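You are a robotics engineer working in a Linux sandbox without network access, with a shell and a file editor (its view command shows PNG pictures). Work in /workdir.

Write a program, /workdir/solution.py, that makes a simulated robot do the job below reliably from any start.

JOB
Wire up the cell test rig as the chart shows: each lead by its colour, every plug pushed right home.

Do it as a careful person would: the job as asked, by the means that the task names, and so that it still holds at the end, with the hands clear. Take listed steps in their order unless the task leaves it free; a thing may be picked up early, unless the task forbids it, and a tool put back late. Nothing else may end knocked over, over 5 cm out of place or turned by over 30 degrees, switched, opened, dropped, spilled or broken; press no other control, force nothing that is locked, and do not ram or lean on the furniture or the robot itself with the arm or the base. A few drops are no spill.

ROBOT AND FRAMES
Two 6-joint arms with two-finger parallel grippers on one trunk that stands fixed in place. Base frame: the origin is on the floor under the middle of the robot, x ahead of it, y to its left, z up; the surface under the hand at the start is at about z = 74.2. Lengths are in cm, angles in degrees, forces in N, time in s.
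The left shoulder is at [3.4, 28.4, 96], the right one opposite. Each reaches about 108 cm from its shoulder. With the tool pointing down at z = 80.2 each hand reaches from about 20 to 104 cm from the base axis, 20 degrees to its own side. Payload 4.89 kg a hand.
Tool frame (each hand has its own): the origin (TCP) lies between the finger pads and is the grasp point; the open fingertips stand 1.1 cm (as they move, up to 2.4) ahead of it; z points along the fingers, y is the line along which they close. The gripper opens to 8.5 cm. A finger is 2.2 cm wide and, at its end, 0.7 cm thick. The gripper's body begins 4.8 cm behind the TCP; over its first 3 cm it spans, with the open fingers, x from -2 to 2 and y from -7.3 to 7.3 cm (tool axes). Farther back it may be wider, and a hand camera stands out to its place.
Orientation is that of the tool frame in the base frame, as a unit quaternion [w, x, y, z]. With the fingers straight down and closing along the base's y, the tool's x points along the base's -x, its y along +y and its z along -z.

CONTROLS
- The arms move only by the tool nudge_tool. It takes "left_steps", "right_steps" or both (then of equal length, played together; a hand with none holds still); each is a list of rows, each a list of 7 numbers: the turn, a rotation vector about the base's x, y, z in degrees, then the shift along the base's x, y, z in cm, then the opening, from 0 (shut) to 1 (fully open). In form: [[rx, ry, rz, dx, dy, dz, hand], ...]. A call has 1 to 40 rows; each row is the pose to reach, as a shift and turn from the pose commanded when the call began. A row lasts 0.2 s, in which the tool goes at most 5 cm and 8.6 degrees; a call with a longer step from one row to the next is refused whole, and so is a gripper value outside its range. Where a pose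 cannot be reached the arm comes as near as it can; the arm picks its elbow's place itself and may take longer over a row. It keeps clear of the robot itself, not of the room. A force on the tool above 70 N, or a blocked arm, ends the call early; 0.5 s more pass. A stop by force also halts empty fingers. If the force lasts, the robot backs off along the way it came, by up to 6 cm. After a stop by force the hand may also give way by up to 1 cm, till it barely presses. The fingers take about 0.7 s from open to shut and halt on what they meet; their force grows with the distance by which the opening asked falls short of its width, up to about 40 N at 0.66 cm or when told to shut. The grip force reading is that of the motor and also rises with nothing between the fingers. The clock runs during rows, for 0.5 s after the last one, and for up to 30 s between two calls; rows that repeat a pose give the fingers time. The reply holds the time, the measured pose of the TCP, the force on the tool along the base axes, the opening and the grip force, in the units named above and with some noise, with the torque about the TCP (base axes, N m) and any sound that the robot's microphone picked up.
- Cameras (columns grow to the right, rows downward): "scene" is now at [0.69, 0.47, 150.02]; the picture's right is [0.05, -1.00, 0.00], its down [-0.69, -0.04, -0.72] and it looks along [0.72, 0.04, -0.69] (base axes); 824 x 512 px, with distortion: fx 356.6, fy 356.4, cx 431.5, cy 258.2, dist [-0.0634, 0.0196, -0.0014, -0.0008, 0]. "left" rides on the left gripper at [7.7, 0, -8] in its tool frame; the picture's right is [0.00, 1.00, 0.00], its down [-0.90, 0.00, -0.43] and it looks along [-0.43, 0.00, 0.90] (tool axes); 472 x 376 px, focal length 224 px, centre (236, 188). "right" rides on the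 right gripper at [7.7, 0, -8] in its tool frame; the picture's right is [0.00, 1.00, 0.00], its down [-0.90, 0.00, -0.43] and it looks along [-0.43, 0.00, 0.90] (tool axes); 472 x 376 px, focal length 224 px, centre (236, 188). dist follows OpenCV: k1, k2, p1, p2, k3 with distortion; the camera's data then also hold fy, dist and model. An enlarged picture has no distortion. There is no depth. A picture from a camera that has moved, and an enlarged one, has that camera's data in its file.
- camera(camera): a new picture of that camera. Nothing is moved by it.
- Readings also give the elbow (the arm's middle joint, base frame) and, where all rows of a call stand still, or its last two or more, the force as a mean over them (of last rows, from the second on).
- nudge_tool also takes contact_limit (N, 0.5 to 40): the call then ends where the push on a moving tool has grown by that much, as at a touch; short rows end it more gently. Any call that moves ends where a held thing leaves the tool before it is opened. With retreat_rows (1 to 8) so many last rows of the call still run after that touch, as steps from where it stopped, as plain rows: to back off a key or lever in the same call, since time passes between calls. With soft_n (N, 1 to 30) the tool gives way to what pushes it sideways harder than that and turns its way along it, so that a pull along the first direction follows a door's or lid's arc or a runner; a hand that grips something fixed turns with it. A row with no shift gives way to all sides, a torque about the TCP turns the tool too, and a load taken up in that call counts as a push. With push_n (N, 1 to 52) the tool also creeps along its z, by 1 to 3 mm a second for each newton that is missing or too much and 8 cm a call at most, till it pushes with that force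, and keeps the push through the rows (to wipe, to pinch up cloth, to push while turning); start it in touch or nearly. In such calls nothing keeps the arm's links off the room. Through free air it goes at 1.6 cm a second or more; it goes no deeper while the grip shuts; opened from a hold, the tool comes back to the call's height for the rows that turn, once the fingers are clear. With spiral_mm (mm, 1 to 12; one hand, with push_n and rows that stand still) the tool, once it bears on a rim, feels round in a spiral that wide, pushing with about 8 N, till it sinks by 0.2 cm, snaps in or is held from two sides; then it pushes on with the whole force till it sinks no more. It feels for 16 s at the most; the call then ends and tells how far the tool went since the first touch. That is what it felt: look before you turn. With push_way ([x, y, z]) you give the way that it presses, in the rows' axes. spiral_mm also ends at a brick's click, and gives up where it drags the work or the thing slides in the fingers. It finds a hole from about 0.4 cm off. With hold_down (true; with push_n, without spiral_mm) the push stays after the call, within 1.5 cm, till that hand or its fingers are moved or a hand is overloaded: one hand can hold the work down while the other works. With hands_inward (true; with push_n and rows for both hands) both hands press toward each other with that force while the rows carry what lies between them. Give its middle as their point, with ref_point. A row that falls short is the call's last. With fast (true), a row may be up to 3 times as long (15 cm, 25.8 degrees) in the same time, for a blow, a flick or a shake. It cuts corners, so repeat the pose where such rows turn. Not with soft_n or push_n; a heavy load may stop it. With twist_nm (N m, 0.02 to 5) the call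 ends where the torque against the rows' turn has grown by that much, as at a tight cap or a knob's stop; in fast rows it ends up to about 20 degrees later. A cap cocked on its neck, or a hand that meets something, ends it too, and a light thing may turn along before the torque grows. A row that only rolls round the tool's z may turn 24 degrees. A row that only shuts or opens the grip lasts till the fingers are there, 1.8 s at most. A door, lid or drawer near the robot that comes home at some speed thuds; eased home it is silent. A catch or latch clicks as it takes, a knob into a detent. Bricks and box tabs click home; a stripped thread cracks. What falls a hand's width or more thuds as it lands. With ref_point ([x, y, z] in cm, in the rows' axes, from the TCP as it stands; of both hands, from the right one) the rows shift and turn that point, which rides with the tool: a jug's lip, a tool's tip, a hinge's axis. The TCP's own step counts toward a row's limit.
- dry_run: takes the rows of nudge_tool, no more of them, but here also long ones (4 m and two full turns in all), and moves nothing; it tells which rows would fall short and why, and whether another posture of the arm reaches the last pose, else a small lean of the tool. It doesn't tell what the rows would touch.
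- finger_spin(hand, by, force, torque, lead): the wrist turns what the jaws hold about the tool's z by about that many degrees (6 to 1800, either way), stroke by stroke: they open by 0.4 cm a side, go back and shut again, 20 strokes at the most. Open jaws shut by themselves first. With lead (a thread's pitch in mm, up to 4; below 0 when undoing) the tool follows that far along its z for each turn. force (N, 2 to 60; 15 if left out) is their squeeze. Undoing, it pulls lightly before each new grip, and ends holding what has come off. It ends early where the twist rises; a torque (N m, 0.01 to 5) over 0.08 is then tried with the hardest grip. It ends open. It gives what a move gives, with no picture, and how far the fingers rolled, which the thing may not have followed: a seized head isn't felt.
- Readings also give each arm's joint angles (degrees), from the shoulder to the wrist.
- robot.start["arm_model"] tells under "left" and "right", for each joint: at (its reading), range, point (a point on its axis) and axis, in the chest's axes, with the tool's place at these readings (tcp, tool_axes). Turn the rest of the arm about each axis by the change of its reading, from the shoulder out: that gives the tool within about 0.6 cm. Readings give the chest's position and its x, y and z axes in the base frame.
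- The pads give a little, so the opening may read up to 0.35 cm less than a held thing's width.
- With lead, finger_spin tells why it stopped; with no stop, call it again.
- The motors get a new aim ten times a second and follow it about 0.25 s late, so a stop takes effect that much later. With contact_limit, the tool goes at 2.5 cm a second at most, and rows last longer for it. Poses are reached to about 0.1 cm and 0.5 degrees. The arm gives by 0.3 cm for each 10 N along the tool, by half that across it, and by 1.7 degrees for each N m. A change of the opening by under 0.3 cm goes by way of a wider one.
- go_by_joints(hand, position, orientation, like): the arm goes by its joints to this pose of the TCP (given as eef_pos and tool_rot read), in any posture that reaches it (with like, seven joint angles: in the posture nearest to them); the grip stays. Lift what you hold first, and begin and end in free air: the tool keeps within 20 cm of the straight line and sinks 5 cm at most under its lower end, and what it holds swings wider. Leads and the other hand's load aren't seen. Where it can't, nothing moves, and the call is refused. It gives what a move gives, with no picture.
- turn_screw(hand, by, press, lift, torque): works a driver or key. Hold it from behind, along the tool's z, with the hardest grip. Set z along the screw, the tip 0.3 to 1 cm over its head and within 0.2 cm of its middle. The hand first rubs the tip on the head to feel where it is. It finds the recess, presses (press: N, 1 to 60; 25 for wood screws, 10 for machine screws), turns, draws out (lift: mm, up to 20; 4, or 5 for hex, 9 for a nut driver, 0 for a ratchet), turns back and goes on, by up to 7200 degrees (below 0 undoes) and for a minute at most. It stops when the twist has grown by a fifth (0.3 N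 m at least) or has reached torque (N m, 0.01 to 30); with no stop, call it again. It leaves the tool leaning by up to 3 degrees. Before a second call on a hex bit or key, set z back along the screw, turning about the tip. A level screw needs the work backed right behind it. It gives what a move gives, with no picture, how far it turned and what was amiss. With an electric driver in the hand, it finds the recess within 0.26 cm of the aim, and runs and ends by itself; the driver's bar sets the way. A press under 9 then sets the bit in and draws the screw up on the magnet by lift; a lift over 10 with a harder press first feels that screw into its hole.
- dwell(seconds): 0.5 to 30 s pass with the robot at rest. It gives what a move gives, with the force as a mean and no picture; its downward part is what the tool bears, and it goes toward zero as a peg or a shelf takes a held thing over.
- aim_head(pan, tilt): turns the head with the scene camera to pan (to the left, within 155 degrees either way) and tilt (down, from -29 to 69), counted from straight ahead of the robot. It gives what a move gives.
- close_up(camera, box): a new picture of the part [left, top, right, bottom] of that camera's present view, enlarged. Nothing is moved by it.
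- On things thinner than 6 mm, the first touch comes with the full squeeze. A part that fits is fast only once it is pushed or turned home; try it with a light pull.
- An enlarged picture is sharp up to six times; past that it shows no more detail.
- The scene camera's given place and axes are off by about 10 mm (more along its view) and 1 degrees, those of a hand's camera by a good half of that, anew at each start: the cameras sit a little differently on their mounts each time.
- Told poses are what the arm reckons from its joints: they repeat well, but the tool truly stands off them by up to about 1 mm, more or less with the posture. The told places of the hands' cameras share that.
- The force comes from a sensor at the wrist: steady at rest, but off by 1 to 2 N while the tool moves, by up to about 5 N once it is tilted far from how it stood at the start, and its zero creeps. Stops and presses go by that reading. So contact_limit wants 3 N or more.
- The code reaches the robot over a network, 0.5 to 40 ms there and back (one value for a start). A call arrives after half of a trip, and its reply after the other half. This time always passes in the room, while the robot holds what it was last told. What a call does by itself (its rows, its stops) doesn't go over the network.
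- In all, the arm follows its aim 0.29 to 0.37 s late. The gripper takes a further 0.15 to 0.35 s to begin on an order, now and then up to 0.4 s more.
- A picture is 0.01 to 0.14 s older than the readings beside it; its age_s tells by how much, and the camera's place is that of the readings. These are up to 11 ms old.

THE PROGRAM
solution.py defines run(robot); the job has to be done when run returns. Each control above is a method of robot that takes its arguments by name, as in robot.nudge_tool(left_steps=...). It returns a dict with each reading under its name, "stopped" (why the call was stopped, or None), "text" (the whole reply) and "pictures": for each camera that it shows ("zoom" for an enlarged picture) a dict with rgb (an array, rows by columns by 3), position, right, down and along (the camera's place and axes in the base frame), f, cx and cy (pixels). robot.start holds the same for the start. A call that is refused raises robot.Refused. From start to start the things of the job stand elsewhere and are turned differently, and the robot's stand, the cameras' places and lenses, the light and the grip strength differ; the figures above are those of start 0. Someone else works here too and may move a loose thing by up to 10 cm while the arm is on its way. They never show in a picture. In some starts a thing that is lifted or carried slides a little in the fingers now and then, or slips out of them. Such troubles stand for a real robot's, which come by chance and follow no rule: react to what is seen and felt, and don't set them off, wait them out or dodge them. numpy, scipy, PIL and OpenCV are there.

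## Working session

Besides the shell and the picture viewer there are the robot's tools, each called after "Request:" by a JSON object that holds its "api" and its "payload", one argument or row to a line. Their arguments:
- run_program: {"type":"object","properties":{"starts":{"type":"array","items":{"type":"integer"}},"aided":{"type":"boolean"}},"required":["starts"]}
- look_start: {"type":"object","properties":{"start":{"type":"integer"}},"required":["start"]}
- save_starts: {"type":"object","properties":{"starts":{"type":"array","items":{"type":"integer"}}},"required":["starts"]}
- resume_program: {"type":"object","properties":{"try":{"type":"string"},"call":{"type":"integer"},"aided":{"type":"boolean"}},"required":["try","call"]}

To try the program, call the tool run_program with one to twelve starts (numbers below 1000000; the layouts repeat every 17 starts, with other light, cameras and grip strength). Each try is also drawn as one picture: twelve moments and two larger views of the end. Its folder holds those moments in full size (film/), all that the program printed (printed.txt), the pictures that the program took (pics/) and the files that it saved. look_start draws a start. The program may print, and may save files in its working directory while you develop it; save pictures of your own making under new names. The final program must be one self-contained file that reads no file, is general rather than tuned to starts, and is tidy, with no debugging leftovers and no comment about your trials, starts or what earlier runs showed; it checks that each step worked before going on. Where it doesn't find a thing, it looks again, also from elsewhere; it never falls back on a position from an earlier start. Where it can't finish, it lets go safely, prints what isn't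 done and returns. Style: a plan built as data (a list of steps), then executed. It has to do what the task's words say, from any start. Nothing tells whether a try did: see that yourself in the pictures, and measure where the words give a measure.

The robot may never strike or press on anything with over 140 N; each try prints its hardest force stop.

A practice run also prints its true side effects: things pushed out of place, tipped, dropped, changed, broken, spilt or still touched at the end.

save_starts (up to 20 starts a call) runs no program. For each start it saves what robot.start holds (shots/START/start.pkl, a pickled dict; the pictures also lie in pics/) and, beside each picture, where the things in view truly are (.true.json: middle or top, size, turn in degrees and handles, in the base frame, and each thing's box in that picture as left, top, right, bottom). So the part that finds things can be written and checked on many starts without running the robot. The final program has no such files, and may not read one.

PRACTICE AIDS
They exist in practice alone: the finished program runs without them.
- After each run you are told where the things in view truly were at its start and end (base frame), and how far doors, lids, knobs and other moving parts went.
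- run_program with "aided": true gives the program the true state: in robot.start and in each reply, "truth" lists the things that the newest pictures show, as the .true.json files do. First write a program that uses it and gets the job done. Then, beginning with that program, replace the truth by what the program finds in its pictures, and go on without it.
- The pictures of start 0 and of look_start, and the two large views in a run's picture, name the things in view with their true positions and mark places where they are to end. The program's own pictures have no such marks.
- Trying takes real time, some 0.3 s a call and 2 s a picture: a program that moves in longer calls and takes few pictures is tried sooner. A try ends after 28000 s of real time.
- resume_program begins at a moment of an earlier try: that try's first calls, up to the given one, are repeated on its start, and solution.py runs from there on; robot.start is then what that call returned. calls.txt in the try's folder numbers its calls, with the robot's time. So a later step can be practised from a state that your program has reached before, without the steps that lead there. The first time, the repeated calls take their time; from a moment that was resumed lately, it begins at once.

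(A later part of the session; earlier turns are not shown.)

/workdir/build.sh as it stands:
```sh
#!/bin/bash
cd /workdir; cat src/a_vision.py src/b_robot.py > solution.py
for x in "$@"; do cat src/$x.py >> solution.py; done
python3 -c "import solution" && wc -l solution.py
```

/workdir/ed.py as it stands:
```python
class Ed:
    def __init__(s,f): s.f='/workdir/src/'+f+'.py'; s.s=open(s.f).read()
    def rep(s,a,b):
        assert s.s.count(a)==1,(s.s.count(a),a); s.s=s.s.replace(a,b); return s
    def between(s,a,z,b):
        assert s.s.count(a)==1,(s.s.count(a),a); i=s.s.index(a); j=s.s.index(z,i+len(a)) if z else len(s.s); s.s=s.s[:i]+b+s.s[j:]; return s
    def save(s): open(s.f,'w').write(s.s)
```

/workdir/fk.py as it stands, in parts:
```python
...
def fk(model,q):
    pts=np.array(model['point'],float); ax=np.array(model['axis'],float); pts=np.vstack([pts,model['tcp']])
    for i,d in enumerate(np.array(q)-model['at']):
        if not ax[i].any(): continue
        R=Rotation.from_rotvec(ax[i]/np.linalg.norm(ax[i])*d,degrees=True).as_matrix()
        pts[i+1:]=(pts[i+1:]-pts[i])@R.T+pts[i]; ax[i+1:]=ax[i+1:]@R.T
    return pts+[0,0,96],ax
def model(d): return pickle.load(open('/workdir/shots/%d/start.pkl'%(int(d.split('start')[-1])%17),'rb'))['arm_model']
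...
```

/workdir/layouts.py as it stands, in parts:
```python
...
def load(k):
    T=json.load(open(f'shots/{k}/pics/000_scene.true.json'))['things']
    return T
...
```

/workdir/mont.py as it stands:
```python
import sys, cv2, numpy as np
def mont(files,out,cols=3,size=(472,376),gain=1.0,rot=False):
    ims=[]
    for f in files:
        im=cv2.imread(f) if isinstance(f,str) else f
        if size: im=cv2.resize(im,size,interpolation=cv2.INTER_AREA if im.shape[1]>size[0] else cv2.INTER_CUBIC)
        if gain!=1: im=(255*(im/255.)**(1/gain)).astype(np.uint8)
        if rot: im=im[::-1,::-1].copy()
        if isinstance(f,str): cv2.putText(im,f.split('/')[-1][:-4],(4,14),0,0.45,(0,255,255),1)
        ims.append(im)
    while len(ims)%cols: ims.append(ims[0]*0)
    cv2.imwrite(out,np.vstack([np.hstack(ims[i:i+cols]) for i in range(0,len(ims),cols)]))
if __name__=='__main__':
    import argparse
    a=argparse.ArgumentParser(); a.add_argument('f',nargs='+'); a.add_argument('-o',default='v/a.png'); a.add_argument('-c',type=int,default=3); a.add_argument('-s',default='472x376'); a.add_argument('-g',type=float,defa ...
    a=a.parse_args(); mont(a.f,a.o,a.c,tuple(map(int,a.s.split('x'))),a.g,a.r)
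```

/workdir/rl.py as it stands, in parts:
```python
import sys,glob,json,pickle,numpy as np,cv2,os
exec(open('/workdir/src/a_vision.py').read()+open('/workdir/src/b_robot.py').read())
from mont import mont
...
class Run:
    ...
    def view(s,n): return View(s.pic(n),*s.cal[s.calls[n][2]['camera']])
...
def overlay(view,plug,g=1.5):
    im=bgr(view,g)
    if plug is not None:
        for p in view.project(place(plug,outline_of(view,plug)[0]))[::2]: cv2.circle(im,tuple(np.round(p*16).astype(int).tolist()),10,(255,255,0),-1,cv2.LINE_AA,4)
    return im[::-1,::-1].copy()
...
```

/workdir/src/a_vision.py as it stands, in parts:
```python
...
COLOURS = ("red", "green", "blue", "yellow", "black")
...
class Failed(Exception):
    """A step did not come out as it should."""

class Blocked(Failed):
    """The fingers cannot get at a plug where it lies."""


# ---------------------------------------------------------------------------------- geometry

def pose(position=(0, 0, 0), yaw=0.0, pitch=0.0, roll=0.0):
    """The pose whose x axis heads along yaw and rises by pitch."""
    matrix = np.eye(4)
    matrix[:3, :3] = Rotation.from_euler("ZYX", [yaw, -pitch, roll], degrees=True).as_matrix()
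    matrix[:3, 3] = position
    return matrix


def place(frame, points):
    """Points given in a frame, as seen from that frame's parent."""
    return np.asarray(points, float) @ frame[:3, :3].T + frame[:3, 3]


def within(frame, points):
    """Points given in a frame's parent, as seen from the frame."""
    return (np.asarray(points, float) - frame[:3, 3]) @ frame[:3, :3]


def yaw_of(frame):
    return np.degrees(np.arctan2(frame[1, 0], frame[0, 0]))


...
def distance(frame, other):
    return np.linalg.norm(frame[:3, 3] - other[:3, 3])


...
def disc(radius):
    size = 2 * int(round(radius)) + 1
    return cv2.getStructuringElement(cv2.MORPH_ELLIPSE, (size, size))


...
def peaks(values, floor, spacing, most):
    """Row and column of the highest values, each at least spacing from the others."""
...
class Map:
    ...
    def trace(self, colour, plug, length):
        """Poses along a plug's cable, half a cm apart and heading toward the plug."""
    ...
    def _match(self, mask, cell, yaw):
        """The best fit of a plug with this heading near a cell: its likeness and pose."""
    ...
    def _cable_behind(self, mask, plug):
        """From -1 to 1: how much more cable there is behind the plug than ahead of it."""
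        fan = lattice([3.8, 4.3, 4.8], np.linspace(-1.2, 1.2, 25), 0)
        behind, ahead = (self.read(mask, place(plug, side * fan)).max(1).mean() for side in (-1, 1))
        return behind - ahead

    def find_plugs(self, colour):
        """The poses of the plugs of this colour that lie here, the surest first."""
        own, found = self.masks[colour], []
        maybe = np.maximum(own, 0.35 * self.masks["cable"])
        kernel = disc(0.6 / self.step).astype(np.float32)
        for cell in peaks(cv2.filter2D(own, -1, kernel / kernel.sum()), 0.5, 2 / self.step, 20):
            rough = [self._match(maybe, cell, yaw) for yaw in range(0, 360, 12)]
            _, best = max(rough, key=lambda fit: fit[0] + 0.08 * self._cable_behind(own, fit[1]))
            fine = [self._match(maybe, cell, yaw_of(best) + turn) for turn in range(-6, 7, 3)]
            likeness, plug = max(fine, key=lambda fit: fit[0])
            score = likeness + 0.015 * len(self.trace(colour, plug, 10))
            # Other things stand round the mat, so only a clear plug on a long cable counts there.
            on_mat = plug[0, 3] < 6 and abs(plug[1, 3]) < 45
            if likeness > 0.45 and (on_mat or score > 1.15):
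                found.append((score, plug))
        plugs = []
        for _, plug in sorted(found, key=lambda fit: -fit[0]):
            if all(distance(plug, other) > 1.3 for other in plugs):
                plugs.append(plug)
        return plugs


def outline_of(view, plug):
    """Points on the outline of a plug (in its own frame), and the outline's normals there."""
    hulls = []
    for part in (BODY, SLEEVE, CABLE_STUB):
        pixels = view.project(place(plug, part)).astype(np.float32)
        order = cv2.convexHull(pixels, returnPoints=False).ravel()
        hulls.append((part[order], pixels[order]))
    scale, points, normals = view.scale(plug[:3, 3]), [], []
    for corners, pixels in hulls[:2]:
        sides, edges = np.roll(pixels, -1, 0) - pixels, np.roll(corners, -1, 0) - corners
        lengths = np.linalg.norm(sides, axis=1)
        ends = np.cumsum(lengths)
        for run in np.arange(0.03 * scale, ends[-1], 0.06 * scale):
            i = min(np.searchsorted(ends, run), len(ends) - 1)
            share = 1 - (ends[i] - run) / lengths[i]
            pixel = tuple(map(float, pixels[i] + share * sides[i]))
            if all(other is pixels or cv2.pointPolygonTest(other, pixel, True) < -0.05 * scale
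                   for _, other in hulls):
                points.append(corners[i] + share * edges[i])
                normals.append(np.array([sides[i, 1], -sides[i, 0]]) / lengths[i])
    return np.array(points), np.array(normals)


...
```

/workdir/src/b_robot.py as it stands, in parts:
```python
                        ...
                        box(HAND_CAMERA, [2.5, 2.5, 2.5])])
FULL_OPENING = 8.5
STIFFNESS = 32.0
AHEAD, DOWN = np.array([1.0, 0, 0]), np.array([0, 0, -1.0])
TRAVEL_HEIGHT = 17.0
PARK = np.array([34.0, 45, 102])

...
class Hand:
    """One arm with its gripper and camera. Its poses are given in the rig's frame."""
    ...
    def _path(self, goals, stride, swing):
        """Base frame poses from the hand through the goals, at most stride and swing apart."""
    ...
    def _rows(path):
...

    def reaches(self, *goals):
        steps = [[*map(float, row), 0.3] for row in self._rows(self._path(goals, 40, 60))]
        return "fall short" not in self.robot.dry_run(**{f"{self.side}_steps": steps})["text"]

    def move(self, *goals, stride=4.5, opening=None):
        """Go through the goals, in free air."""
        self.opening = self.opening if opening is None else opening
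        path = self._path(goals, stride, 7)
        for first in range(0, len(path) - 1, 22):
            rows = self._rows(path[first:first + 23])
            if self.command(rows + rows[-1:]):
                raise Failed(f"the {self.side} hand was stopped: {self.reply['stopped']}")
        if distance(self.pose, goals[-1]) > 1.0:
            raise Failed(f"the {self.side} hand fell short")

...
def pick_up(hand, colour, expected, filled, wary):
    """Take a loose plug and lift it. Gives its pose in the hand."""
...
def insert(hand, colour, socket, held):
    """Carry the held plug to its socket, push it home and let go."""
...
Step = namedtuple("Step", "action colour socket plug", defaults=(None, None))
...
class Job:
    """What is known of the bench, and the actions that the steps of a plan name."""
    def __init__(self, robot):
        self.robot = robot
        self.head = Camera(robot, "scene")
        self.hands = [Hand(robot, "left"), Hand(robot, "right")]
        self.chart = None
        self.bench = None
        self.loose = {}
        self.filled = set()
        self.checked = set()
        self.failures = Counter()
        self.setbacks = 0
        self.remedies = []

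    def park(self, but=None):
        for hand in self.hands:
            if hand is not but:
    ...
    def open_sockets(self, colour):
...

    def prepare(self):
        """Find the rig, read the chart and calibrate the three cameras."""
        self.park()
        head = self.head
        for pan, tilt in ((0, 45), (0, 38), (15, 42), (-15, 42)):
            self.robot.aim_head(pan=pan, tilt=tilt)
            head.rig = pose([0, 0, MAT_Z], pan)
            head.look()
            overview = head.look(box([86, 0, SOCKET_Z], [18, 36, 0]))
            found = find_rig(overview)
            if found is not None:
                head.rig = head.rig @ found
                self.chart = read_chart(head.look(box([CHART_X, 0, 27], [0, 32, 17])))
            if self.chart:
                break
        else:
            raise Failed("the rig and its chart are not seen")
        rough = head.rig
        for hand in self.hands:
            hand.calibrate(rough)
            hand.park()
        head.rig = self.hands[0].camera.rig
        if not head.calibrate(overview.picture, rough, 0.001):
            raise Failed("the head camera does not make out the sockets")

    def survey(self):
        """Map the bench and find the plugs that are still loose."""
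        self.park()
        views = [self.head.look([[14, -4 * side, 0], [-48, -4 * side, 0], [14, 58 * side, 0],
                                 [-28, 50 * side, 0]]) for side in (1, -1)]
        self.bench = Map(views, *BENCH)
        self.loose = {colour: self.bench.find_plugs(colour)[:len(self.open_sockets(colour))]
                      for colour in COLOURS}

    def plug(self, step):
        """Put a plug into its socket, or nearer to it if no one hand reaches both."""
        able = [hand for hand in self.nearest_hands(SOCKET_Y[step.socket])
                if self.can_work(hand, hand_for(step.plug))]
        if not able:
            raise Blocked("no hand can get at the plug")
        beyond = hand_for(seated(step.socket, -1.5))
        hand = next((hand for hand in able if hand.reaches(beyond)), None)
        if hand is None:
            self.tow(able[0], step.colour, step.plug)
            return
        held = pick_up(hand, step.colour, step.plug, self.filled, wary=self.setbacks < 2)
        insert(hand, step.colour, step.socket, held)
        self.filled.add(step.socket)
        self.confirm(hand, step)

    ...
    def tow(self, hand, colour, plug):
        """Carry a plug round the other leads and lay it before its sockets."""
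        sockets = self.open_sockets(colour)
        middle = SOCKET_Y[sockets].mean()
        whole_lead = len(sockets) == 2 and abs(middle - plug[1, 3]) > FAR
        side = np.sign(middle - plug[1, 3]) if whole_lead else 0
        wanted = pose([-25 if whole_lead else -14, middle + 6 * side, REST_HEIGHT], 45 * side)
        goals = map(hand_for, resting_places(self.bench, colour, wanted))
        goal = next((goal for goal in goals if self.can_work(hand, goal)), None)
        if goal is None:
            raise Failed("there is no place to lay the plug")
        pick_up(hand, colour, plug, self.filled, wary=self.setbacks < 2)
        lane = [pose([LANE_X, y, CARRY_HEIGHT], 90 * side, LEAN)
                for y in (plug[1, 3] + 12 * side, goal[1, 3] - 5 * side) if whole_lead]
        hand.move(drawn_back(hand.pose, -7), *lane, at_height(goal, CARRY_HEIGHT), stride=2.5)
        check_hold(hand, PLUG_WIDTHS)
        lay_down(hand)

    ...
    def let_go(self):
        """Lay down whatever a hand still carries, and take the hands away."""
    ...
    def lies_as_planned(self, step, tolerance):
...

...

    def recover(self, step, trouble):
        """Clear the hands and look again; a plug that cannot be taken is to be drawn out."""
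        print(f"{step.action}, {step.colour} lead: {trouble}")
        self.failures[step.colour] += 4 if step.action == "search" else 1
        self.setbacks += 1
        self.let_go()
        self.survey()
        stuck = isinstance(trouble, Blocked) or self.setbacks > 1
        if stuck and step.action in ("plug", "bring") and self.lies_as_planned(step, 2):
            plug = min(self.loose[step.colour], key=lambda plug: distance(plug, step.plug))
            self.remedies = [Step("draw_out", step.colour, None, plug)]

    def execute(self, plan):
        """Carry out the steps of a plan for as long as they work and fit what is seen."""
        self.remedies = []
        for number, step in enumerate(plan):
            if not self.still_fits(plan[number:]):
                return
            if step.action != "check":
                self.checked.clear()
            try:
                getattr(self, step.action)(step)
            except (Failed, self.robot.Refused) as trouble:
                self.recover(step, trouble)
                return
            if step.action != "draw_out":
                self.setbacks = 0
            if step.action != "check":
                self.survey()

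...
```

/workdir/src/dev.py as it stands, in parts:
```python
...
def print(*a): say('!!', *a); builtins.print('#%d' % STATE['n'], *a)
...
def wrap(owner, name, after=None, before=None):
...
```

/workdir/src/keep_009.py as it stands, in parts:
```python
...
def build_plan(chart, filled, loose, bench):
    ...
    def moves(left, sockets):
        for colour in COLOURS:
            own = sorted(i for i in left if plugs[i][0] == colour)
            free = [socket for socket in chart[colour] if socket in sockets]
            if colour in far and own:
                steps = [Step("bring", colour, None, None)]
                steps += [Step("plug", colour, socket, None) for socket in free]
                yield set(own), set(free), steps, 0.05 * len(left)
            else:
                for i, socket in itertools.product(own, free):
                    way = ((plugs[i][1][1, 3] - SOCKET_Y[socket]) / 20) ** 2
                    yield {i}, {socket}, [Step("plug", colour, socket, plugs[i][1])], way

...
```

```bash
cd /workdir && cat > moved.py <<'E'
from rl import *
for d in sorted(glob.glob('/workdir/runs/'+sys.argv[1])):
    r=Run(d); steps=[(int(l.split()[0][1:]),l.split()[4]) for l in open(d+'/trace.txt') if ' STEP ' in l]
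    S=[l for l in r.log if l[1]=='survey']; out=[]
    for a,b in zip(S,S[1:]):
        cs={c for n,c in steps if a[0]<=n<b[0]}
        for c in set(COLOURS)-cs:
            ds=[min([distance(p,q) for q in b[3]['loose'][c]],default=-1) for p in a[3]['loose'][c]]
            if ds and 1.5<max(ds)<30: out.append('#%d %s %s(by %s)'%(b[0],c,np.round(ds,0),','.join(cs)))
    print(d[-11:],*out)
E
python3 moved.py '0[01][09]_*'; for s in 9 10 13 15; do echo == $s; grep -B7 -A1 '!! [pb]' runs/010_start$s/trace.txt | cut -c1-170; done; grep -B6 -A14 '!! plug, blue' runs/010_start16/trace.txt | sed "s/\['hardest.*//" | cut -c1-170
```

```text
009_start10
009_start12
/009_start3 #170 green [0. 6.](by black) #246 yellow [6.](by green) #273 green [2.](by yellow)
/009_start4
/009_start7
/009_start8
/010_start0 #80 green [0. 7.](by black) #110 green [0. 8.](by black)
/010_start1 #81 black [19.  0.](by red)
010_start10 #183 red [15.](by blue)
010_start13
010_start14
010_start15
010_start16 #79 black [ 0. 19.](by red) #335 black [2.](by yellow) #385 black [2.](by blue)
/010_start2
/010_start5
/010_start6 #78 green [6. 0.](by black) #107 green [6. 0.](by black)
/010_start9
== 9
#276 t377 PLAN p:yel7 b:blu p:blu0 p:blu3
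#276 t377 STEP plug yellow 7 [-24.40 4.70 0.60 y108.0 p0.0]
#283 t385   table fit [-24.45 4.93 0.43 y109.0 p2.5] 0.84 err [-0.01  0.09  0.05] yaw -0 tilt 90
#283 t385   landing [-0.45  2.5   0.  ]
#286 t390     r {'contact_limit': 6} [59.82, 6.01, 76.83] F [0.1, 0.6, 2.7] w 2.53 
#288 t393     r {} [59.81, 5.99, 76.87] F [-0.6, 0.6, 0.9] w 1.43 
#289 t395     r {} [59.86, 6.01, 83.82] F [-0.6, 0.0, -0.3] w 0.0 ['stopped in row 6 (right hand): the held thing left the tool; the commanded pose is now the measured on
#289 t395 !! plug, yellow lead: the right hand was stopped: stopped in row 6 (right hand): the held thing left the tool; the commanded pose is now the measured one
#290 t396     r {} [59.86, 6.01, 83.82] F [-0.3, 0.1, -0.2] w 2.49 
== 10
#190 t253   landing [1.4  2.   0.01]
#193 t258     l {'contact_limit': 6} [63.62, -9.51, 76.79] F [-0.6, 0.0, 1.8] w 2.01 ['stopped in row 6 (left hand):']
#195 t261     l {'contact_limit': 15} [62.55, -7.87, 76.93] F [0.1, -1.0, 2.3] w 2.01 
#196 t262     l {'contact_limit': 15} [62.56, -7.89, 76.89] F [0.2, -1.3, 4.6] w 2.01 
#197 t263     l {} [62.57, -7.88, 76.83] F [-0.6, 1.0, 2.2] w 1.33 
#200 t271     l {'contact_limit': 9} [78.44, 10.08, 80.71] F [-0.5, 0.5, 0.0] w 1.28 
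#201 t271   held [0.50 -0.01 -2.26 y-0.3 p-13.6] -> [-0.85 -0.01 -1.88 y-0.0 p-12.2] [0.41, 0.38, 0.31, 0.4, 0.5, 0.35, 0.43, 0.43, 0.96] err [ 0.01 -0.05 -0.11] yaw 0 ti
#201 t271 !! plug, blue lead: the plug has slid too far in the fingers
#203 t275     l {'contact_limit': 5} [72.92, 10.07, 76.89] F [-0.3, 0.6, 1.4] w 1.28 ['stopped in row 9 (left hand):']
== 13
#119 t141   table fit [-16.09 -7.53 0.57 y-22.8 p0.7] 0.7 err [0.02 0.06 0.07] yaw 0 tilt 90
#119 t141   table fit [-16.14 -7.86 0.58 y-20.4 p-9.3] 0.33 err [-0.03 -0.26  0.05] yaw 3 tilt 90
#119 t141   table fit [-16.10 -7.53 0.64 y-22.6 p-2.7] 0.63 err [0.01 0.06 0.13] yaw 0 tilt 90
#119 t141   table fit [-16.10 -7.52 0.60 y-22.8 p-0.2] 0.68 err [0.01 0.07 0.1 ] yaw 0 tilt 90
#119 t141   landing [-0.45  2.5   0.34]
#122 t146     r {'contact_limit': 6} [62.01, -15.06, 76.78] F [-0.8, 0.8, 1.0] w 2.5 ['stopped in row 6 (right hand)']
#123 t147     r {} [62.06, -15.09, 76.89] F [0.3, -1.1, 2.9] w 1.31 
#124 t149 !! plug, black lead: the fingers are 0.7 cm apart, so they do not hold it properly
#126 t154     r {'contact_limit': 5} [62.06, -15.04, 77.14] F [-0.5, 0.3, 1.1] w 0.7 ['stopped in row 15 (right hand']
== 15
#308 t421 survey yel[-2,38,-27, -5,31,-27]
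#308 t421 STEP bring yellow None [-5.30 31.20 0.60 y-27.0 p-0.0]
#314 t428   table fit [-5.34 31.27 0.67 y-27.3 p-2.8] 0.93 err [0.02 0.02 0.09] yaw -0 tilt 90
#314 t428   landing [-0.45  2.5   0.  ]
#317 t433     l {'contact_limit': 6} [72.82, 23.7, 76.73] F [-1.2, -0.7, 0.3] w 2.53 ['stopped in row 6 (left hand):']
#318 t434     l {} [72.82, 23.7, 76.77] F [-1.1, -0.4, 1.3] w 1.44 
#319 t436     l {} [72.82, 23.7, 83.71] F [-1.1, 0.1, -0.6] w 0.0 ['stopped in row 6 (left hand): the held thing left the tool; the commanded pose is now the measured one
#319 t436 !! bring, yellow lead: the left hand was stopped: stopped in row 6 (left hand): the held thing left the tool; the commanded pose is now the measured one
#320 t438     l {} [72.82, 23.7, 83.71] F [-1.3, 0.2, -0.6] w 2.5 
--
#373 t518 survey yel[-23,6,105]
#373 t518 PLAN p:yel7
#373 t518 STEP plug yellow 7 [-22.90 5.50 0.60 y105.0 p0.0]
#380 t526   table fit [-22.85 5.72 0.54 y105.6 p-1.3] 0.88 err [-0.07  0.07  0.01] yaw 1 tilt 90
#380 t526   landing [-0.45  2.5   0.  ]
#383 t530     r {'contact_limit': 6} [56.4, -3.16, 76.74] F [-1.9, 1.0, 4.0] w 2.5 
#385 t533     r {} [56.41, -3.16, 76.78] F [-0.6, 0.8, 1.6] w 1.44 
#386 t535 !! plug, yellow lead: the fingers are 0.0 cm apart, so they do not hold it properly
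#387 t536     r {} [56.37, -3.19, 83.76] F [-0.4, 0.9, 0.3] w 2.5 
#391 t525     l {} [54.27, -7.38, 82.27] F [-1.1, 0.3, 0.5] w 2.48 
#392 t525   table fit [-25.12 -5.30 0.59 y-112.5 p2.4] 0.82 err [-0.01  0.02  0.02] yaw 179 tilt 90
#392 t525   landing [0.7  2.   0.02]
#393 t527     l {} [53.73, -8.45, 81.88] F [-0.2, 0.1, -0.4] w 2.0 
#394 t528     l {} [53.82, -8.47, 78.75] F [-0.7, -0.1, 0.1] w 2.0 
#395 t530     l {'contact_limit': 6} [53.74, -8.41, 77.32] F [-1.1, 0.3, 0.2] w 2.0 
#395 t530 !! plug, blue lead: the fingers came down on something
#396 t535     l {} [34.03, 44.98, 102.06] F [0.4, 0.0, -0.5] w 2.0 
#398 t535 survey blu[-25,-3,-117] bla[-10,-10,-15]
#398 t535 PLAN p:blu3
#398 t535 STEP plug blue 3 [-24.80 -3.30 0.60 y-117.0 p-0.0]
#402 t542     l {} [54.56, -5.42, 91.19] F [-0.3, 0.2, -0.4] w 2.48 
#404 t544     l {} [54.52, -5.43, 82.29] F [-0.7, -0.3, -0.1] w 2.48 
#405 t544   table fit [-24.98 -3.44 0.56 y-119.0 p3.0] 0.77 err [ 0.01 -0.02 -0.01] yaw -180 tilt 90
#405 t544   table fit [-24.98 -3.43 0.57 y-119.0 p2.7] 0.77 err [ 0.01 -0.01  0.  ] yaw -180 tilt 90
#405 t544   table fit [-24.95 -3.40 0.62 y-119.5 p3.2] 0.75 err [0.04 0.02 0.06] yaw 179 tilt 90
#405 t544   table fit [-24.99 -3.44 0.55 y-118.6 p3.6] 0.76 err [ 0.01 -0.02 -0.01] yaw -180 tilt 90
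#405 t544   table fit [-25.00 -3.46 0.54 y-118.8 p2.3] 0.78 err [-0.   -0.04 -0.03] yaw -180 tilt 90
#405 t544   table fit [-24.97 -3.41 0.61 y-119.0 p2.2] 0.77 err [0.03 0.01 0.04] yaw 180 tilt 90
#405 t544   landing [1.4  2.   0.03]
#406 t546     l {} [53.47, -7.23, 81.82] F [-0.6, 0.3, 0.1] w 2.0 
```

```bash
cd /workdir && python3 - <<'E'
from ed import Ed
Ed('a_vision').between("""    def find_plugs(self, colour):
""","""def outline_of""",'''    def find_plugs(self, colour):
        """The poses of the plugs of this colour that lie here, the surest first."""
        own, found = self.masks[colour], []
        maybe = np.maximum(own, 0.35 * self.masks["cable"])

        def best_match(cell, yaws):
            fits = [self._match(maybe, cell, yaw) for yaw in yaws]
            return max(((fit + 0.1 * self._cable_behind(own, plug), plug) for fit, plug in fits),
                       key=lambda fit: fit[0])

        kernel = disc(0.6 / self.step).astype(np.float32)
        for cell in peaks(cv2.filter2D(own, -1, kernel / kernel.sum()), 0.6, 2 / self.step, 20):
            _, rough = best_match(cell, np.arange(0, 360, 12))
            likeness, plug = best_match(cell, yaw_of(rough) + np.arange(-6, 7, 3))
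            score = likeness + 0.015 * len(self.trace(colour, plug, 10))
            # Other things stand round the mat, so only a clear plug on a long cable counts there.
            on_mat = plug[0, 3] < 6 and abs(plug[1, 3]) < 45
            if likeness > 0.63 and (on_mat or score > 1.2):
                found.append((score, plug))
        plugs = []
        for _, plug in sorted(found, key=lambda fit: -fit[0]):
            if all(np.any(np.abs(within(other, plug[:3, 3])[:2]) > [4, 1.1]) for other in plugs):
                plugs.append(plug)
        return plugs


''').save()
e=Ed('b_robot')
e.rep("""FULL_OPENING = 8.5
""","""WRIST = np.array([0, 0, 24.2])
WRIST_AHEAD, WRIST_INWARD = 10.0, 13.3
FULL_OPENING = 8.5
""").rep("PARK = np.array([34.0, 45, 102])","PARK = np.array([36.0, 34, 117])\nARM_LIMIT_Y = 53.0")
e.rep('''    def reaches(self, *goals):
        steps = [[*map(float, row), 0.3] for row in self._rows(self._path(goals, 40, 60))]
        return "fall short" not in self.robot.dry_run(**{f"{self.side}_steps": steps})["text"]
''','''    def _stays_over_bench(self, in_base):
        """Whether the forearm keeps clear of the bench's ends, where a wall may stand."""
        x, y, _ = place(in_base, WRIST) - self.shoulder
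        ahead = np.sqrt(max(x ** 2 + y ** 2 - WRIST_INWARD ** 2, 0))
        heading = np.degrees(np.arctan2(y, x) + self.sign * np.arctan2(WRIST_INWARD, ahead))
        forearm_end = place(pose(self.shoulder, heading), [ahead - WRIST_AHEAD, 0, 0])
        return abs(within(self.camera.rig, forearm_end)[1]) < ARM_LIMIT_Y

    def reaches(self, *goals):
        path = self._path(goals, 40, 60)
        steps = [[*map(float, row), 0.3] for row in self._rows(path)]
        return (all(self._stays_over_bench(self.camera.rig @ goal) for goal in goals)
                and "fall short" not in self.robot.dry_run(**{f"{self.side}_steps": steps})["text"])
''')
e.save()
E
cat > t8.py <<'E'
from fk import *
d='010_start16'; r=Run(d); M=model(d)
class R: start=pickle.load(open('shots/16/start.pkl','rb'))
for side in('left','right'):
    h=Hand(R,side); err=[]
    for n,l in r.calls.items():
        if l[1]=='nudge_tool' and side+'_steps' in l[2]:
            h.reply=l[3]; x,y,_=place(h.in_base,WRIST)-h.shoulder; ahead=np.sqrt(x*x+y*y-WRIST_INWARD**2)
            hd=np.degrees(np.arctan2(y,x)+h.sign*np.arctan2(WRIST_INWARD,ahead)); e=place(pose(h.shoulder,hd),[ahead-10,0,0])
            err.append(e[1]-fk(M[side],l[3][side+'_joint angles'])[0][4,1])
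    print(side,min(err),max(err))
E
python3 t8.py
```

```text
left 0.4495482238923181 1.3331173704293278
right -1.247637293385079 -0.49773191390399063
```

```bash
cd /workdir && python3 - <<'E'
from ed import Ed
Ed('a_vision').rep('''class Blocked(Failed):
    """The fingers cannot get at a plug where it lies."""
''','''class Blocked(Failed):
    """The fingers cannot get at a plug where it lies."""


class Bumped(Failed):
    """An arm met something on its way."""
''').save()
e=Ed('b_robot')
e.rep("ARM_LIMIT_Y = 53.0","ARM_LIMIT_Y = 54.0")
e.rep("""        return (all(self._stays_over_bench(self.camera.rig @ goal) for goal in goals)
                and "fall short" not in self.robot.dry_run(**{f"{self.side}_steps": steps})["text"])
""","""        if not all(map(self._stays_over_bench, path[1:])):
            return False
        return "fall short" not in self.robot.dry_run(**{f"{self.side}_steps": steps})["text"]
""").rep("""        steps = [[*map(float, row), 0.3] for row in self._rows(path)]
        if not all(map(self._stays_over_bench, path[1:])):
            return False
""","""        if not all(map(self._stays_over_bench, path[1:])):
            return False
        steps = [[*map(float, row), 0.3] for row in self._rows(path)]
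""")
e.rep("""                raise Failed(f"the {self.side} hand was stopped: {self.reply['stopped']}")
""","""                reason = self.reply["stopped"]
                raise (Bumped if "blocked" in reason else Failed)(reason)
""")
e.rep("""        self.remedies = []

    def park(""","""        self.remedies = []
        self.shunned = []

    def park(""")
e.rep("""        self.loose = {colour: self.bench.find_plugs(colour)[:len(self.open_sockets(colour))]
                      for colour in COLOURS}
""","""        for colour in COLOURS:
            wanted = len(self.open_sockets(colour))
            plugs = self.bench.find_plugs(colour) if wanted else []
            self.loose[colour] = [plug for plug in plugs if not self.shuns(plug)][:wanted]
""")
e.rep('''    def prepare(self):
''','''    def shuns(self, plug):
        """Whether a plug is seen at a place where all tries have failed."""
        return any(distance(plug, spot) < 1.2 for spot in self.shunned)

    def take(self, hand, colour, plug):
        """Pick up a plug; leads close to it are put up with only if drawing it out has failed."""
        wary = self.setbacks < 2 and not self.shuns(plug)
        return pick_up(hand, colour, plug, self.filled, wary)

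    def prepare(self):
''')
e.rep("held = pick_up(hand, step.colour, step.plug, self.filled, wary=self.setbacks < 2)\n        insert(hand, step.colour, step.socket, held)","insert(hand, step.colour, step.socket, self.take(hand, step.colour, step.plug))")
e.rep("pick_up(hand, colour, plug, self.filled, wary=self.setbacks < 2)","self.take(hand, colour, plug)")
e.between('''    def recover(self, step, trouble):
''','''    def execute(''','''    def recover(self, step, trouble):
        """Clear the hands and look again.

        A plug that cannot be taken is to be drawn out. If that does not help, it is left until
        last, to be sought again from close by.
        """
        print(f"{step.action}, {step.colour} lead: {trouble}")
        self.failures[step.colour] += 3 if step.action == "search" else 1
        self.setbacks += 1
        if step.plug is not None and (self.setbacks > 2 or isinstance(trouble, Bumped)):
            self.shunned.append(step.plug)
            self.setbacks = 0
        self.let_go()
        self.survey()
        stuck = isinstance(trouble, Blocked) or self.setbacks > 1
        if stuck and step.action in ("plug", "bring") and self.lies_as_planned(step, 2):
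            plug = min(self.loose[step.colour], key=lambda plug: distance(plug, step.plug))
            self.remedies = [Step("draw_out", step.colour, None, plug)]

''').save()
E
cat > src/force1.py <<'E'


# forces draw_out on several plugs and a search for one black plug
DONE = set(); take0 = Job.take
def take1(job, hand, colour, plug):
    key = (colour, len(job.open_sockets(colour)))
    if key not in DONE and key in {('red', 2), ('red', 1), ('green', 1), ('blue', 2), ('yellow', 1)}:
        DONE.add(key); raise Blocked('forced')
    return take0(job, hand, colour, plug)
Job.take = take1
def hide(r, job):
    if not job.shunned: job.shunned.append(job.loose['black'].pop())
wrap(Job, 'survey', hide)
E
./build.sh dev force1
```

```text
1435 solution.py
```

Request:
{"api": "run_program", "payload": {
  "starts": [1,2,10,16],
  "aided": true
}}

```text
start 1: the program ran to its end; ended at 1056 s after 748 calls; force stops 1, the hardest at 84 N; side effects: none; picture: runs/011_start1/film.png
truly, at the start (base frame, cm): yellow lead middle [60.8, 36.0, 74.5]; yellow plug middle [72.0, 33.7, 74.8], turned -121.0 degrees; yellow plug middle [68.2, 27.2, 74.8], turned -121.0 degrees; green lead middle [65.9, 16.8, 74.6]; green plug middle [76.1, 21.8, 74.8], turned -82.0 degrees; green plug middle [77.2, 14.4, 74.8], turned -86.0 degrees; black lead middle [61.9, 6.2, 74.4]; black plug middle [77.4, 9.2, 74.8], turned -115.0 degrees; black plug middle [69.1, -7.7, 74.8], turned -116.0 degrees; red lead middle [61.9, -16.5, 74.5]; red plug middle [72.5, -12.2, 74.8], turned -88.0 degrees; red plug middle [72.8, -19.8, 74.8], turned -88.0 degrees; blue lead middle [66.3, -27.7, 74.5]; blue plug middle [77.7, -29.2, 74.8], turned -117.0 degrees; blue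 plug middle [74.3, -35.9, 74.8], turned -117.0 degrees
truly, at the end (base frame, cm): yellow lead middle [72.2, -12.6, 76.6]; yellow plug middle [82.6, -9.0, 78.7], turned -90.0 degrees; yellow plug middle [82.6, -16.0, 78.7], turned -90.0 degrees; green lead middle [72.2, 16.9, 76.6]; green plug middle [82.7, 21.0, 78.7], turned -90.0 degrees; green plug middle [82.7, 14.0, 78.7], turned -90.0 degrees; black lead middle [66.8, 5.8, 75.1]; black plug middle [71.0, 0.0, 74.9], turned -142.0 degrees; black plug middle [82.6, 6.0, 78.7], turned -90.0 degrees; red lead middle [72.6, 0.5, 76.6]; red plug middle [82.6, 2.0, 78.6], turned -90.0 degrees; red plug middle [82.6, -5.0, 78.7], turned -90.0 degrees; blue lead middle [73.4, 12.6, 77.3]; blue plug middle [82.6, 25.0, 78.7], turned -90.0 degrees; blue plug middle [77.8, 1.3, 75.3], turned -124.0 degrees
#112 plug, red lead: forced
#161 plug, red lead: forced
#212 plug, green lead: forced
#312 plug, yellow lead: forced
#363 bring, blue lead: forced
#486 search, black lead: stopped in row 9 (left hand): the force on the tool passed its limit at 84 N (the readings are from after the stop); the commanded pose is now the measured one
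#493 plug, black lead: no hand can get at the plug
#499 draw_out, black lead: the cable is not where it was seen
#535 search, black lead: the fingers are 0.31 cm apart, so they do not hold it properly
#544 plug, black lead: the plug is not where it was seen
#551 draw_out, black lead: the cable is not where it was seen
#588 search, black lead: a plug is nowhere to be seen
#593 check, blue lead: socket 1 is empty
#637 check, blue lead: socket 4 is empty
#640 plug, blue lead: no hand can get at the plug
#642 draw_out, blue lead: no hand can get at the cable
#662 search, blue lead: no hand can get at the cable
#713 search, blue lead: the plug is not where it was seen
#731 search, blue lead: the plug is not where it was seen
#748 Not done, or not confirmed: the blue plug in socket 1 from the left, the blue plug in socket 4 from the left, the black plug in socket 5 from the left, the black plug in socket 10 from the left.

start 2: the program ran to its end; ended at 768 s after 539 calls; force stops 0; side effects: none; picture: runs/011_start2/film.png
truly, at the start (base frame, cm): yellow lead middle [59.1, 24.4, 74.5]; yellow plug middle [70.5, 25.7, 74.8], turned -103.0 degrees; yellow plug middle [68.8, 18.3, 74.8], turned -103.0 degrees; green lead middle [59.6, 11.1, 74.5]; green plug middle [70.7, 14.2, 74.8], turned -94.0 degrees; green plug middle [70.2, 6.6, 74.8], turned -94.0 degrees; black lead middle [52.9, -8.9, 74.4]; black plug middle [65.2, 0.9, 74.8], turned -88.0 degrees; black plug middle [65.7, -17.9, 74.8], turned -88.0 degrees; red lead middle [59.0, -23.6, 74.5]; red plug middle [70.4, -23.7, 74.8], turned -109.0 degrees; red plug middle [67.9, -30.8, 74.8], turned -109.0 degrees; blue lead middle [62.1, -48.8, 74.4]; blue plug middle [69.3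, -39.9, 74.8], turned -58.0 degrees; blue plug middle [73.3, -46.3, 74.8], turned -58.0 degrees
truly, at the end (base frame, cm): yellow lead middle [67.1, -22.6, 76.5]; yellow plug middle [77.6, -19.0, 78.7], turned -90.0 degrees; yellow plug middle [77.6, -26.0, 78.7], turned -90.0 degrees; green lead middle [67.2, 6.9, 76.5]; green plug middle [77.6, 11.0, 78.7], turned -90.0 degrees; green plug middle [77.6, 4.0, 78.7], turned -90.0 degrees; black lead middle [66.1, -16.2, 77.5]; black plug middle [77.6, -30.0, 78.7], turned -90.0 degrees; black plug middle [77.6, -4.0, 78.7], turned -90.0 degrees; red lead middle [67.1, -11.7, 76.6]; red plug middle [77.6, -8.0, 78.7], turned -90.0 degrees; red plug middle [77.6, -15.0, 78.7], turned -90.0 degrees; blue lead middle [67.4, 7.6, 76.9]; blue plug middle [77.6, 15.0, 78.7], turned -90.0 degrees; blue plug middle [77.6, 0.0, 78.7], turned -90.0 degrees
#83 plug, red lead: forced
#136 plug, red lead: forced
#216 plug, green lead: forced
#316 plug, yellow lead: forced
#367 bring, blue lead: forced
#420 plug, blue lead: stopped in row 6 (left hand): the held thing left the tool; the commanded pose is now the measured one
#539 All ten plugs are home.

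start 10: the program ran to its end; ended at 715 s after 493 calls; force stops 2, the hardest at 92 N; side effects: none; picture: runs/011_start10/film.png
truly, at the start (base frame, cm): yellow lead middle [75.7, 33.5, 74.5]; yellow plug middle [85.6, 39.3, 74.8], turned -79.0 degrees; yellow plug middle [87.1, 31.9, 74.8], turned -79.0 degrees; green lead middle [67.5, 12.0, 74.6]; green plug middle [78.5, 15.0, 74.8], turned -94.0 degrees; green plug middle [78.0, 7.5, 74.8], turned -94.0 degrees; black lead middle [64.3, 1.6, 74.4]; black plug middle [76.3, 11.5, 74.8], turned -87.0 degrees; black plug middle [77.4, -7.3, 74.8], turned -87.0 degrees; red lead middle [56.6, -17.7, 74.5]; red plug middle [65.8, -10.8, 74.8], turned -73.0 degrees; red plug middle [68.1, -18.2, 74.9], turned -71.0 degrees; blue lead middle [67.4, -19.0, 74.5]; blue plug middle [78.8, -17.7, 74.8], turned -103.0 degrees; blue plug middle [77.1, -25.1, 74.8], turned -103.0 degrees
truly, at the end (base frame, cm): yellow lead middle [72.4, -10.8, 77.3]; yellow plug middle [82.6, -16.0, 78.7], turned 90.0 degrees; yellow plug middle [82.6, -9.0, 78.7], turned 90.0 degrees; green lead middle [72.2, 17.7, 76.4]; green plug middle [82.7, 21.0, 78.7], turned -90.0 degrees; green plug middle [82.6, 14.0, 78.7], turned -90.0 degrees; black lead middle [68.6, 4.6, 75.3]; black plug middle [74.2, -0.6, 75.1], turned -147.0 degrees; black plug middle [82.6, 6.0, 78.7], turned -90.0 degrees; red lead middle [72.3, -2.0, 76.6]; red plug middle [82.6, 2.0, 78.7], turned -90.0 degrees; red plug middle [82.6, -5.0, 78.7], turned -90.0 degrees; blue lead middle [72.6, 16.0, 76.3]; blue plug middle [82.3, 25.0, 78.7], turned -90.0 degrees; blue plug middle [70.1, 20.4, 74.8], turned 14.0 degrees
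#81 plug, green lead: forced
#102 plug, red lead: forced
#211 bring, blue lead: forced
#280 plug, red lead: forced
#411 plug, yellow lead: forced
#487 search, black lead: stopped in row 9 (left hand): the force on the tool passed its limit at 92 N (the readings are from after the stop); the commanded pose is now the measured one
#492 Cannot go on: stopped in row 5 (left hand): the force on the tool passed its limit at 92 N (the readings are from after the stop); the commanded pose is now the measured one
#493 Not done, or not confirmed: the red plug in socket 6 from the left, the red plug in socket 7 from the left, the green plug in socket 2 from the left, the green plug in socket 3 from the left, the blue plug in socket 1 from the left, the blue plug in socket 4 from the left, the yellow plug in socket 8 from the left, the yellow plug in socket 9 from the left, the black plug in socket 5 from the left, the black plug in socket 10 from the left.

start 16: the program ran to its end; ended at 786 s after 551 calls; force stops 0; side effects: none; picture: runs/011_start16/film.png
truly, at the start (base frame, cm): yellow lead middle [66.3, 28.2, 74.5]; yellow plug middle [73.7, 37.1, 74.8], turned -59.0 degrees; yellow plug middle [77.5, 30.5, 74.8], turned -59.0 degrees; green lead middle [62.8, 17.4, 74.5]; green plug middle [74.1, 19.5, 74.8], turned -99.0 degrees; green plug middle [72.9, 12.0, 74.8], turned -99.0 degrees; black lead middle [55.4, -6.8, 74.4]; black plug middle [65.5, 5.3, 74.8], turned -73.0 degrees; black plug middle [69.9, -13.1, 74.8], turned -80.0 degrees; red lead middle [62.4, -20.0, 74.5]; red plug middle [73.4, -16.8, 74.8], turned -90.0 degrees; red plug middle [73.0, -24.4, 74.8], turned -94.0 degrees; blue lead middle [66.9, -37.0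, 74.5]; blue plug middle [78.1, -34.5, 74.8], turned -97.0 degrees; blue plug middle [77.1, -42.1, 74.8], turned -97.0 degrees
truly, at the end (base frame, cm): yellow lead middle [67.6, -19.8, 77.8]; yellow plug middle [77.6, -21.0, 78.7], turned 90.0 degrees; yellow plug middle [77.6, -14.0, 78.7], turned 91.0 degrees; green lead middle [67.1, 12.2, 76.6]; green plug middle [77.6, 16.0, 78.7], turned -90.0 degrees; green plug middle [77.6, 9.0, 78.7], turned -90.0 degrees; black lead middle [66.2, -11.8, 76.1]; black plug middle [77.6, 1.0, 78.7], turned -90.0 degrees; black plug middle [77.6, -25.0, 78.7], turned -90.0 degrees; red lead middle [67.3, -5.9, 77.8]; red plug middle [77.6, -3.0, 78.7], turned 90.0 degrees; red plug middle [77.6, -10.0, 78.6], turned -89.0 degrees; blue lead middle [67.5, 12.5, 76.9]; blue plug middle [77.6, 20.0, 78.7], turned -90.0 degrees; blue plug middle [77.6, 5.0, 78.7], turned -90.0 degrees
#112 plug, red lead: forced
#133 plug, green lead: forced
#183 plug, red lead: forced
#312 plug, yellow lead: forced
#360 bring, blue lead: forced
#551 All ten plugs are home.
```

```bash
cd /workdir; grep -B12 -A8 '^#486.*!! search' runs/011_start1/trace.txt | sed "s/'hardest[^']*',*//; s/'stops so[^']*',*//" | cut -c1-150; echo; grep -B9 -A8 '^#487.*!! search' runs/011_start10/trace.txt | sed "s/'hardest[^']*',*//; s/'stops so[^']*',*//" | cut -c1-150; python3 - <<'E'
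from rl import *
ims=[]
for d,n0 in (('011_start1',486),('011_start10',487)):
    r=Run(d); ns=[n for n,l in r.calls.items() if l[1]=='close_up' and n<n0][-2:]
    f=[f for f in sorted(glob.glob(r.d+'/map*')) if int(f.split('_')[-1][:-4])<n0][-1]
    ims+=[cv2.imread(f)[80:480,280:800]]+[overlay(r.view(n),None) for n in ns]
mont(ims,'v/a.jpg')
E
```

```text
#462 t652 STEP search black None None
#464 t658   gap black 9 None [0.01, 0.03, 0.0, 0.01, 0.01, 0.01] err [  0.11 -25.97   0.11] yaw 0 tilt 90
#480 t676   table fit [-6.71 7.26 0.62 y-27.6 p0.8] 0.7 err [-0.   -0.    0.03] yaw -1 tilt 90
#480 t676   table fit [-7.47 8.01 0.86 y-22.5 p-1.6] 0.16 err [-0.76  0.76  0.26] yaw 4 tilt 90
#480 t676   table fit [-6.71 7.27 0.63 y-27.6 p1.0] 0.69 err [-0.01  0.    0.04] yaw -1 tilt 90
#480 t676   table fit [-6.68 6.97 0.38 y-20.9 p6.0] 0.23 err [ 0.03 -0.27 -0.2 ] yaw 6 tilt 90
#480 t676   table fit [-5.73 6.60 -0.61 y-26.5 p-2.4] 0.4 err [ 0.98 -0.67 -1.21] yaw 1 tilt 90
#480 t676   table fit [-6.72 7.27 0.65 y-27.6 p0.5] 0.7 err [-0.02  0.01  0.06] yaw -1 tilt 90
#480 t676   landing [-0.45  2.5   0.02]
#483 t682     l {'contact_limit': 6} [76.46, 9.66, 76.74] F [0.7, 0.0, 1.5] w 2.55 ['stopped in row 6 (left hand):']
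#484 t683     l {} [76.47, 9.68, 76.78] F [1.4, 1.1, 2.0] w 1.43 
#486 t688     l {} [75.29, 1.65, 81.99] F [10.0, 27.2, -6.5] w 0.2 [ 'stopped in row 9 (left hand): the force on the tool passed its limit at 84 N (th
#486 t688 !! search, black lead: stopped in row 9 (left hand): the force on the tool passed its limit at 84 N (the readings are from after the stop); 
#487 t689     l {} [73.45, 2.2, 81.93] F [22.6, 35.3, -10.0] w 0.25 []
#488 t690     l {'contact_limit': 5} [73.76, 2.55, 80.66] F [9.2, 14.4, -2.2] w 0.2 [ 'stopped in row 5 (left hand):']
#489 t694     l {} [74.03, 2.97, 80.64] F [0.5, 0.3, 0.2] w 2.49 []
#490 t695     l {} [73.7, 2.58, 84.12] F [11.4, 14.2, -12.1] w 2.69 []
#491 t699     l {} [35.65, 33.41, 117.63] F [0.7, 0.0, 0.2] w 2.52 ['heard: pop, pop', ]
#493 t699 survey bla[-9,-3,-96]
#493 t699 PLAN p:bla9
#493 t699 STEP plug black 9 [-8.90 -2.80 0.60 y-96.0 p-0.0]

#478 t689   table fit [-7.73 9.12 0.63 y-8.2 p3.9] 0.31 err [-0.1  -0.31  0.07] yaw -0 tilt 90
#478 t689   table fit [-6.86 9.38 -0.23 y-8.7 p-0.1] 0.51 err [ 0.77 -0.05 -0.81] yaw -1 tilt 90
#478 t689   table fit [-7.64 9.47 0.62 y-7.7 p1.3] 0.67 err [-0.01  0.04  0.05] yaw 0 tilt 90
#478 t689   landing [-0.7   2.    0.18]
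#481 t694     l {'contact_limit': 6} [75.22, 11.56, 76.81] F [0.0, 0.8, 1.6] w 2.04 ['stopped in row 6 (left hand):']
#483 t697     l {'contact_limit': 15} [75.39, 11.57, 76.9] F [-0.4, 0.7, 0.4] w 2.04 
#484 t698     l {'contact_limit': 15} [75.5, 11.6, 76.8] F [-0.5, 0.6, 0.4] w 2.04 
#485 t699     l {} [75.5, 11.59, 76.82] F [-0.5, 0.2, 0.8] w 1.45 
#487 t704     l {} [74.27, 1.08, 82.46] F [10.1, 31.6, -4.3] w 0.27 [ 'stopped in row 9 (left hand): the force on the tool passed its limit at 92 N (t
#487 t704 !! search, black lead: stopped in row 9 (left hand): the force on the tool passed its limit at 92 N (the readings are from after the stop); 
#488 t705     l {} [73.22, 1.48, 82.45] F [13.3, 33.0, -7.7] w 0.27 []
#489 t706     l {'contact_limit': 5} [73.38, 1.85, 81.33] F [5.6, 15.1, -1.5] w 0.24 [ 'stopped in row 5 (left hand):']
#490 t708     l {} [73.36, 1.89, 81.29] F [1.0, 5.6, -0.1] w 2.64 []
#491 t710     l {} [73.38, 1.97, 84.94] F [7.7, 17.3, -9.0] w 2.81 []
#492 t711     l {} [71.51, 4.99, 90.51] F [2.5, 4.0, -3.3] w 2.48 ['heard: pop',  'stopped in row 5 (left hand): the force on the tool passed its limi
#492 t711 !! Cannot go on: stopped in row 5 (left hand): the force on the tool passed its limit at 92 N (the readings are from after the stop); the co
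#493 t715     l {} [35.82, 33.82, 117.31] F [0.1, 0.0, 0.1] w 2.48 ['heard: thud', ]
#493 t715 !! Not done, or not confirmed: the red plug in socket 6 from the left, the red plug in socket 7 from the left, the green plug in socket 2 fr
```

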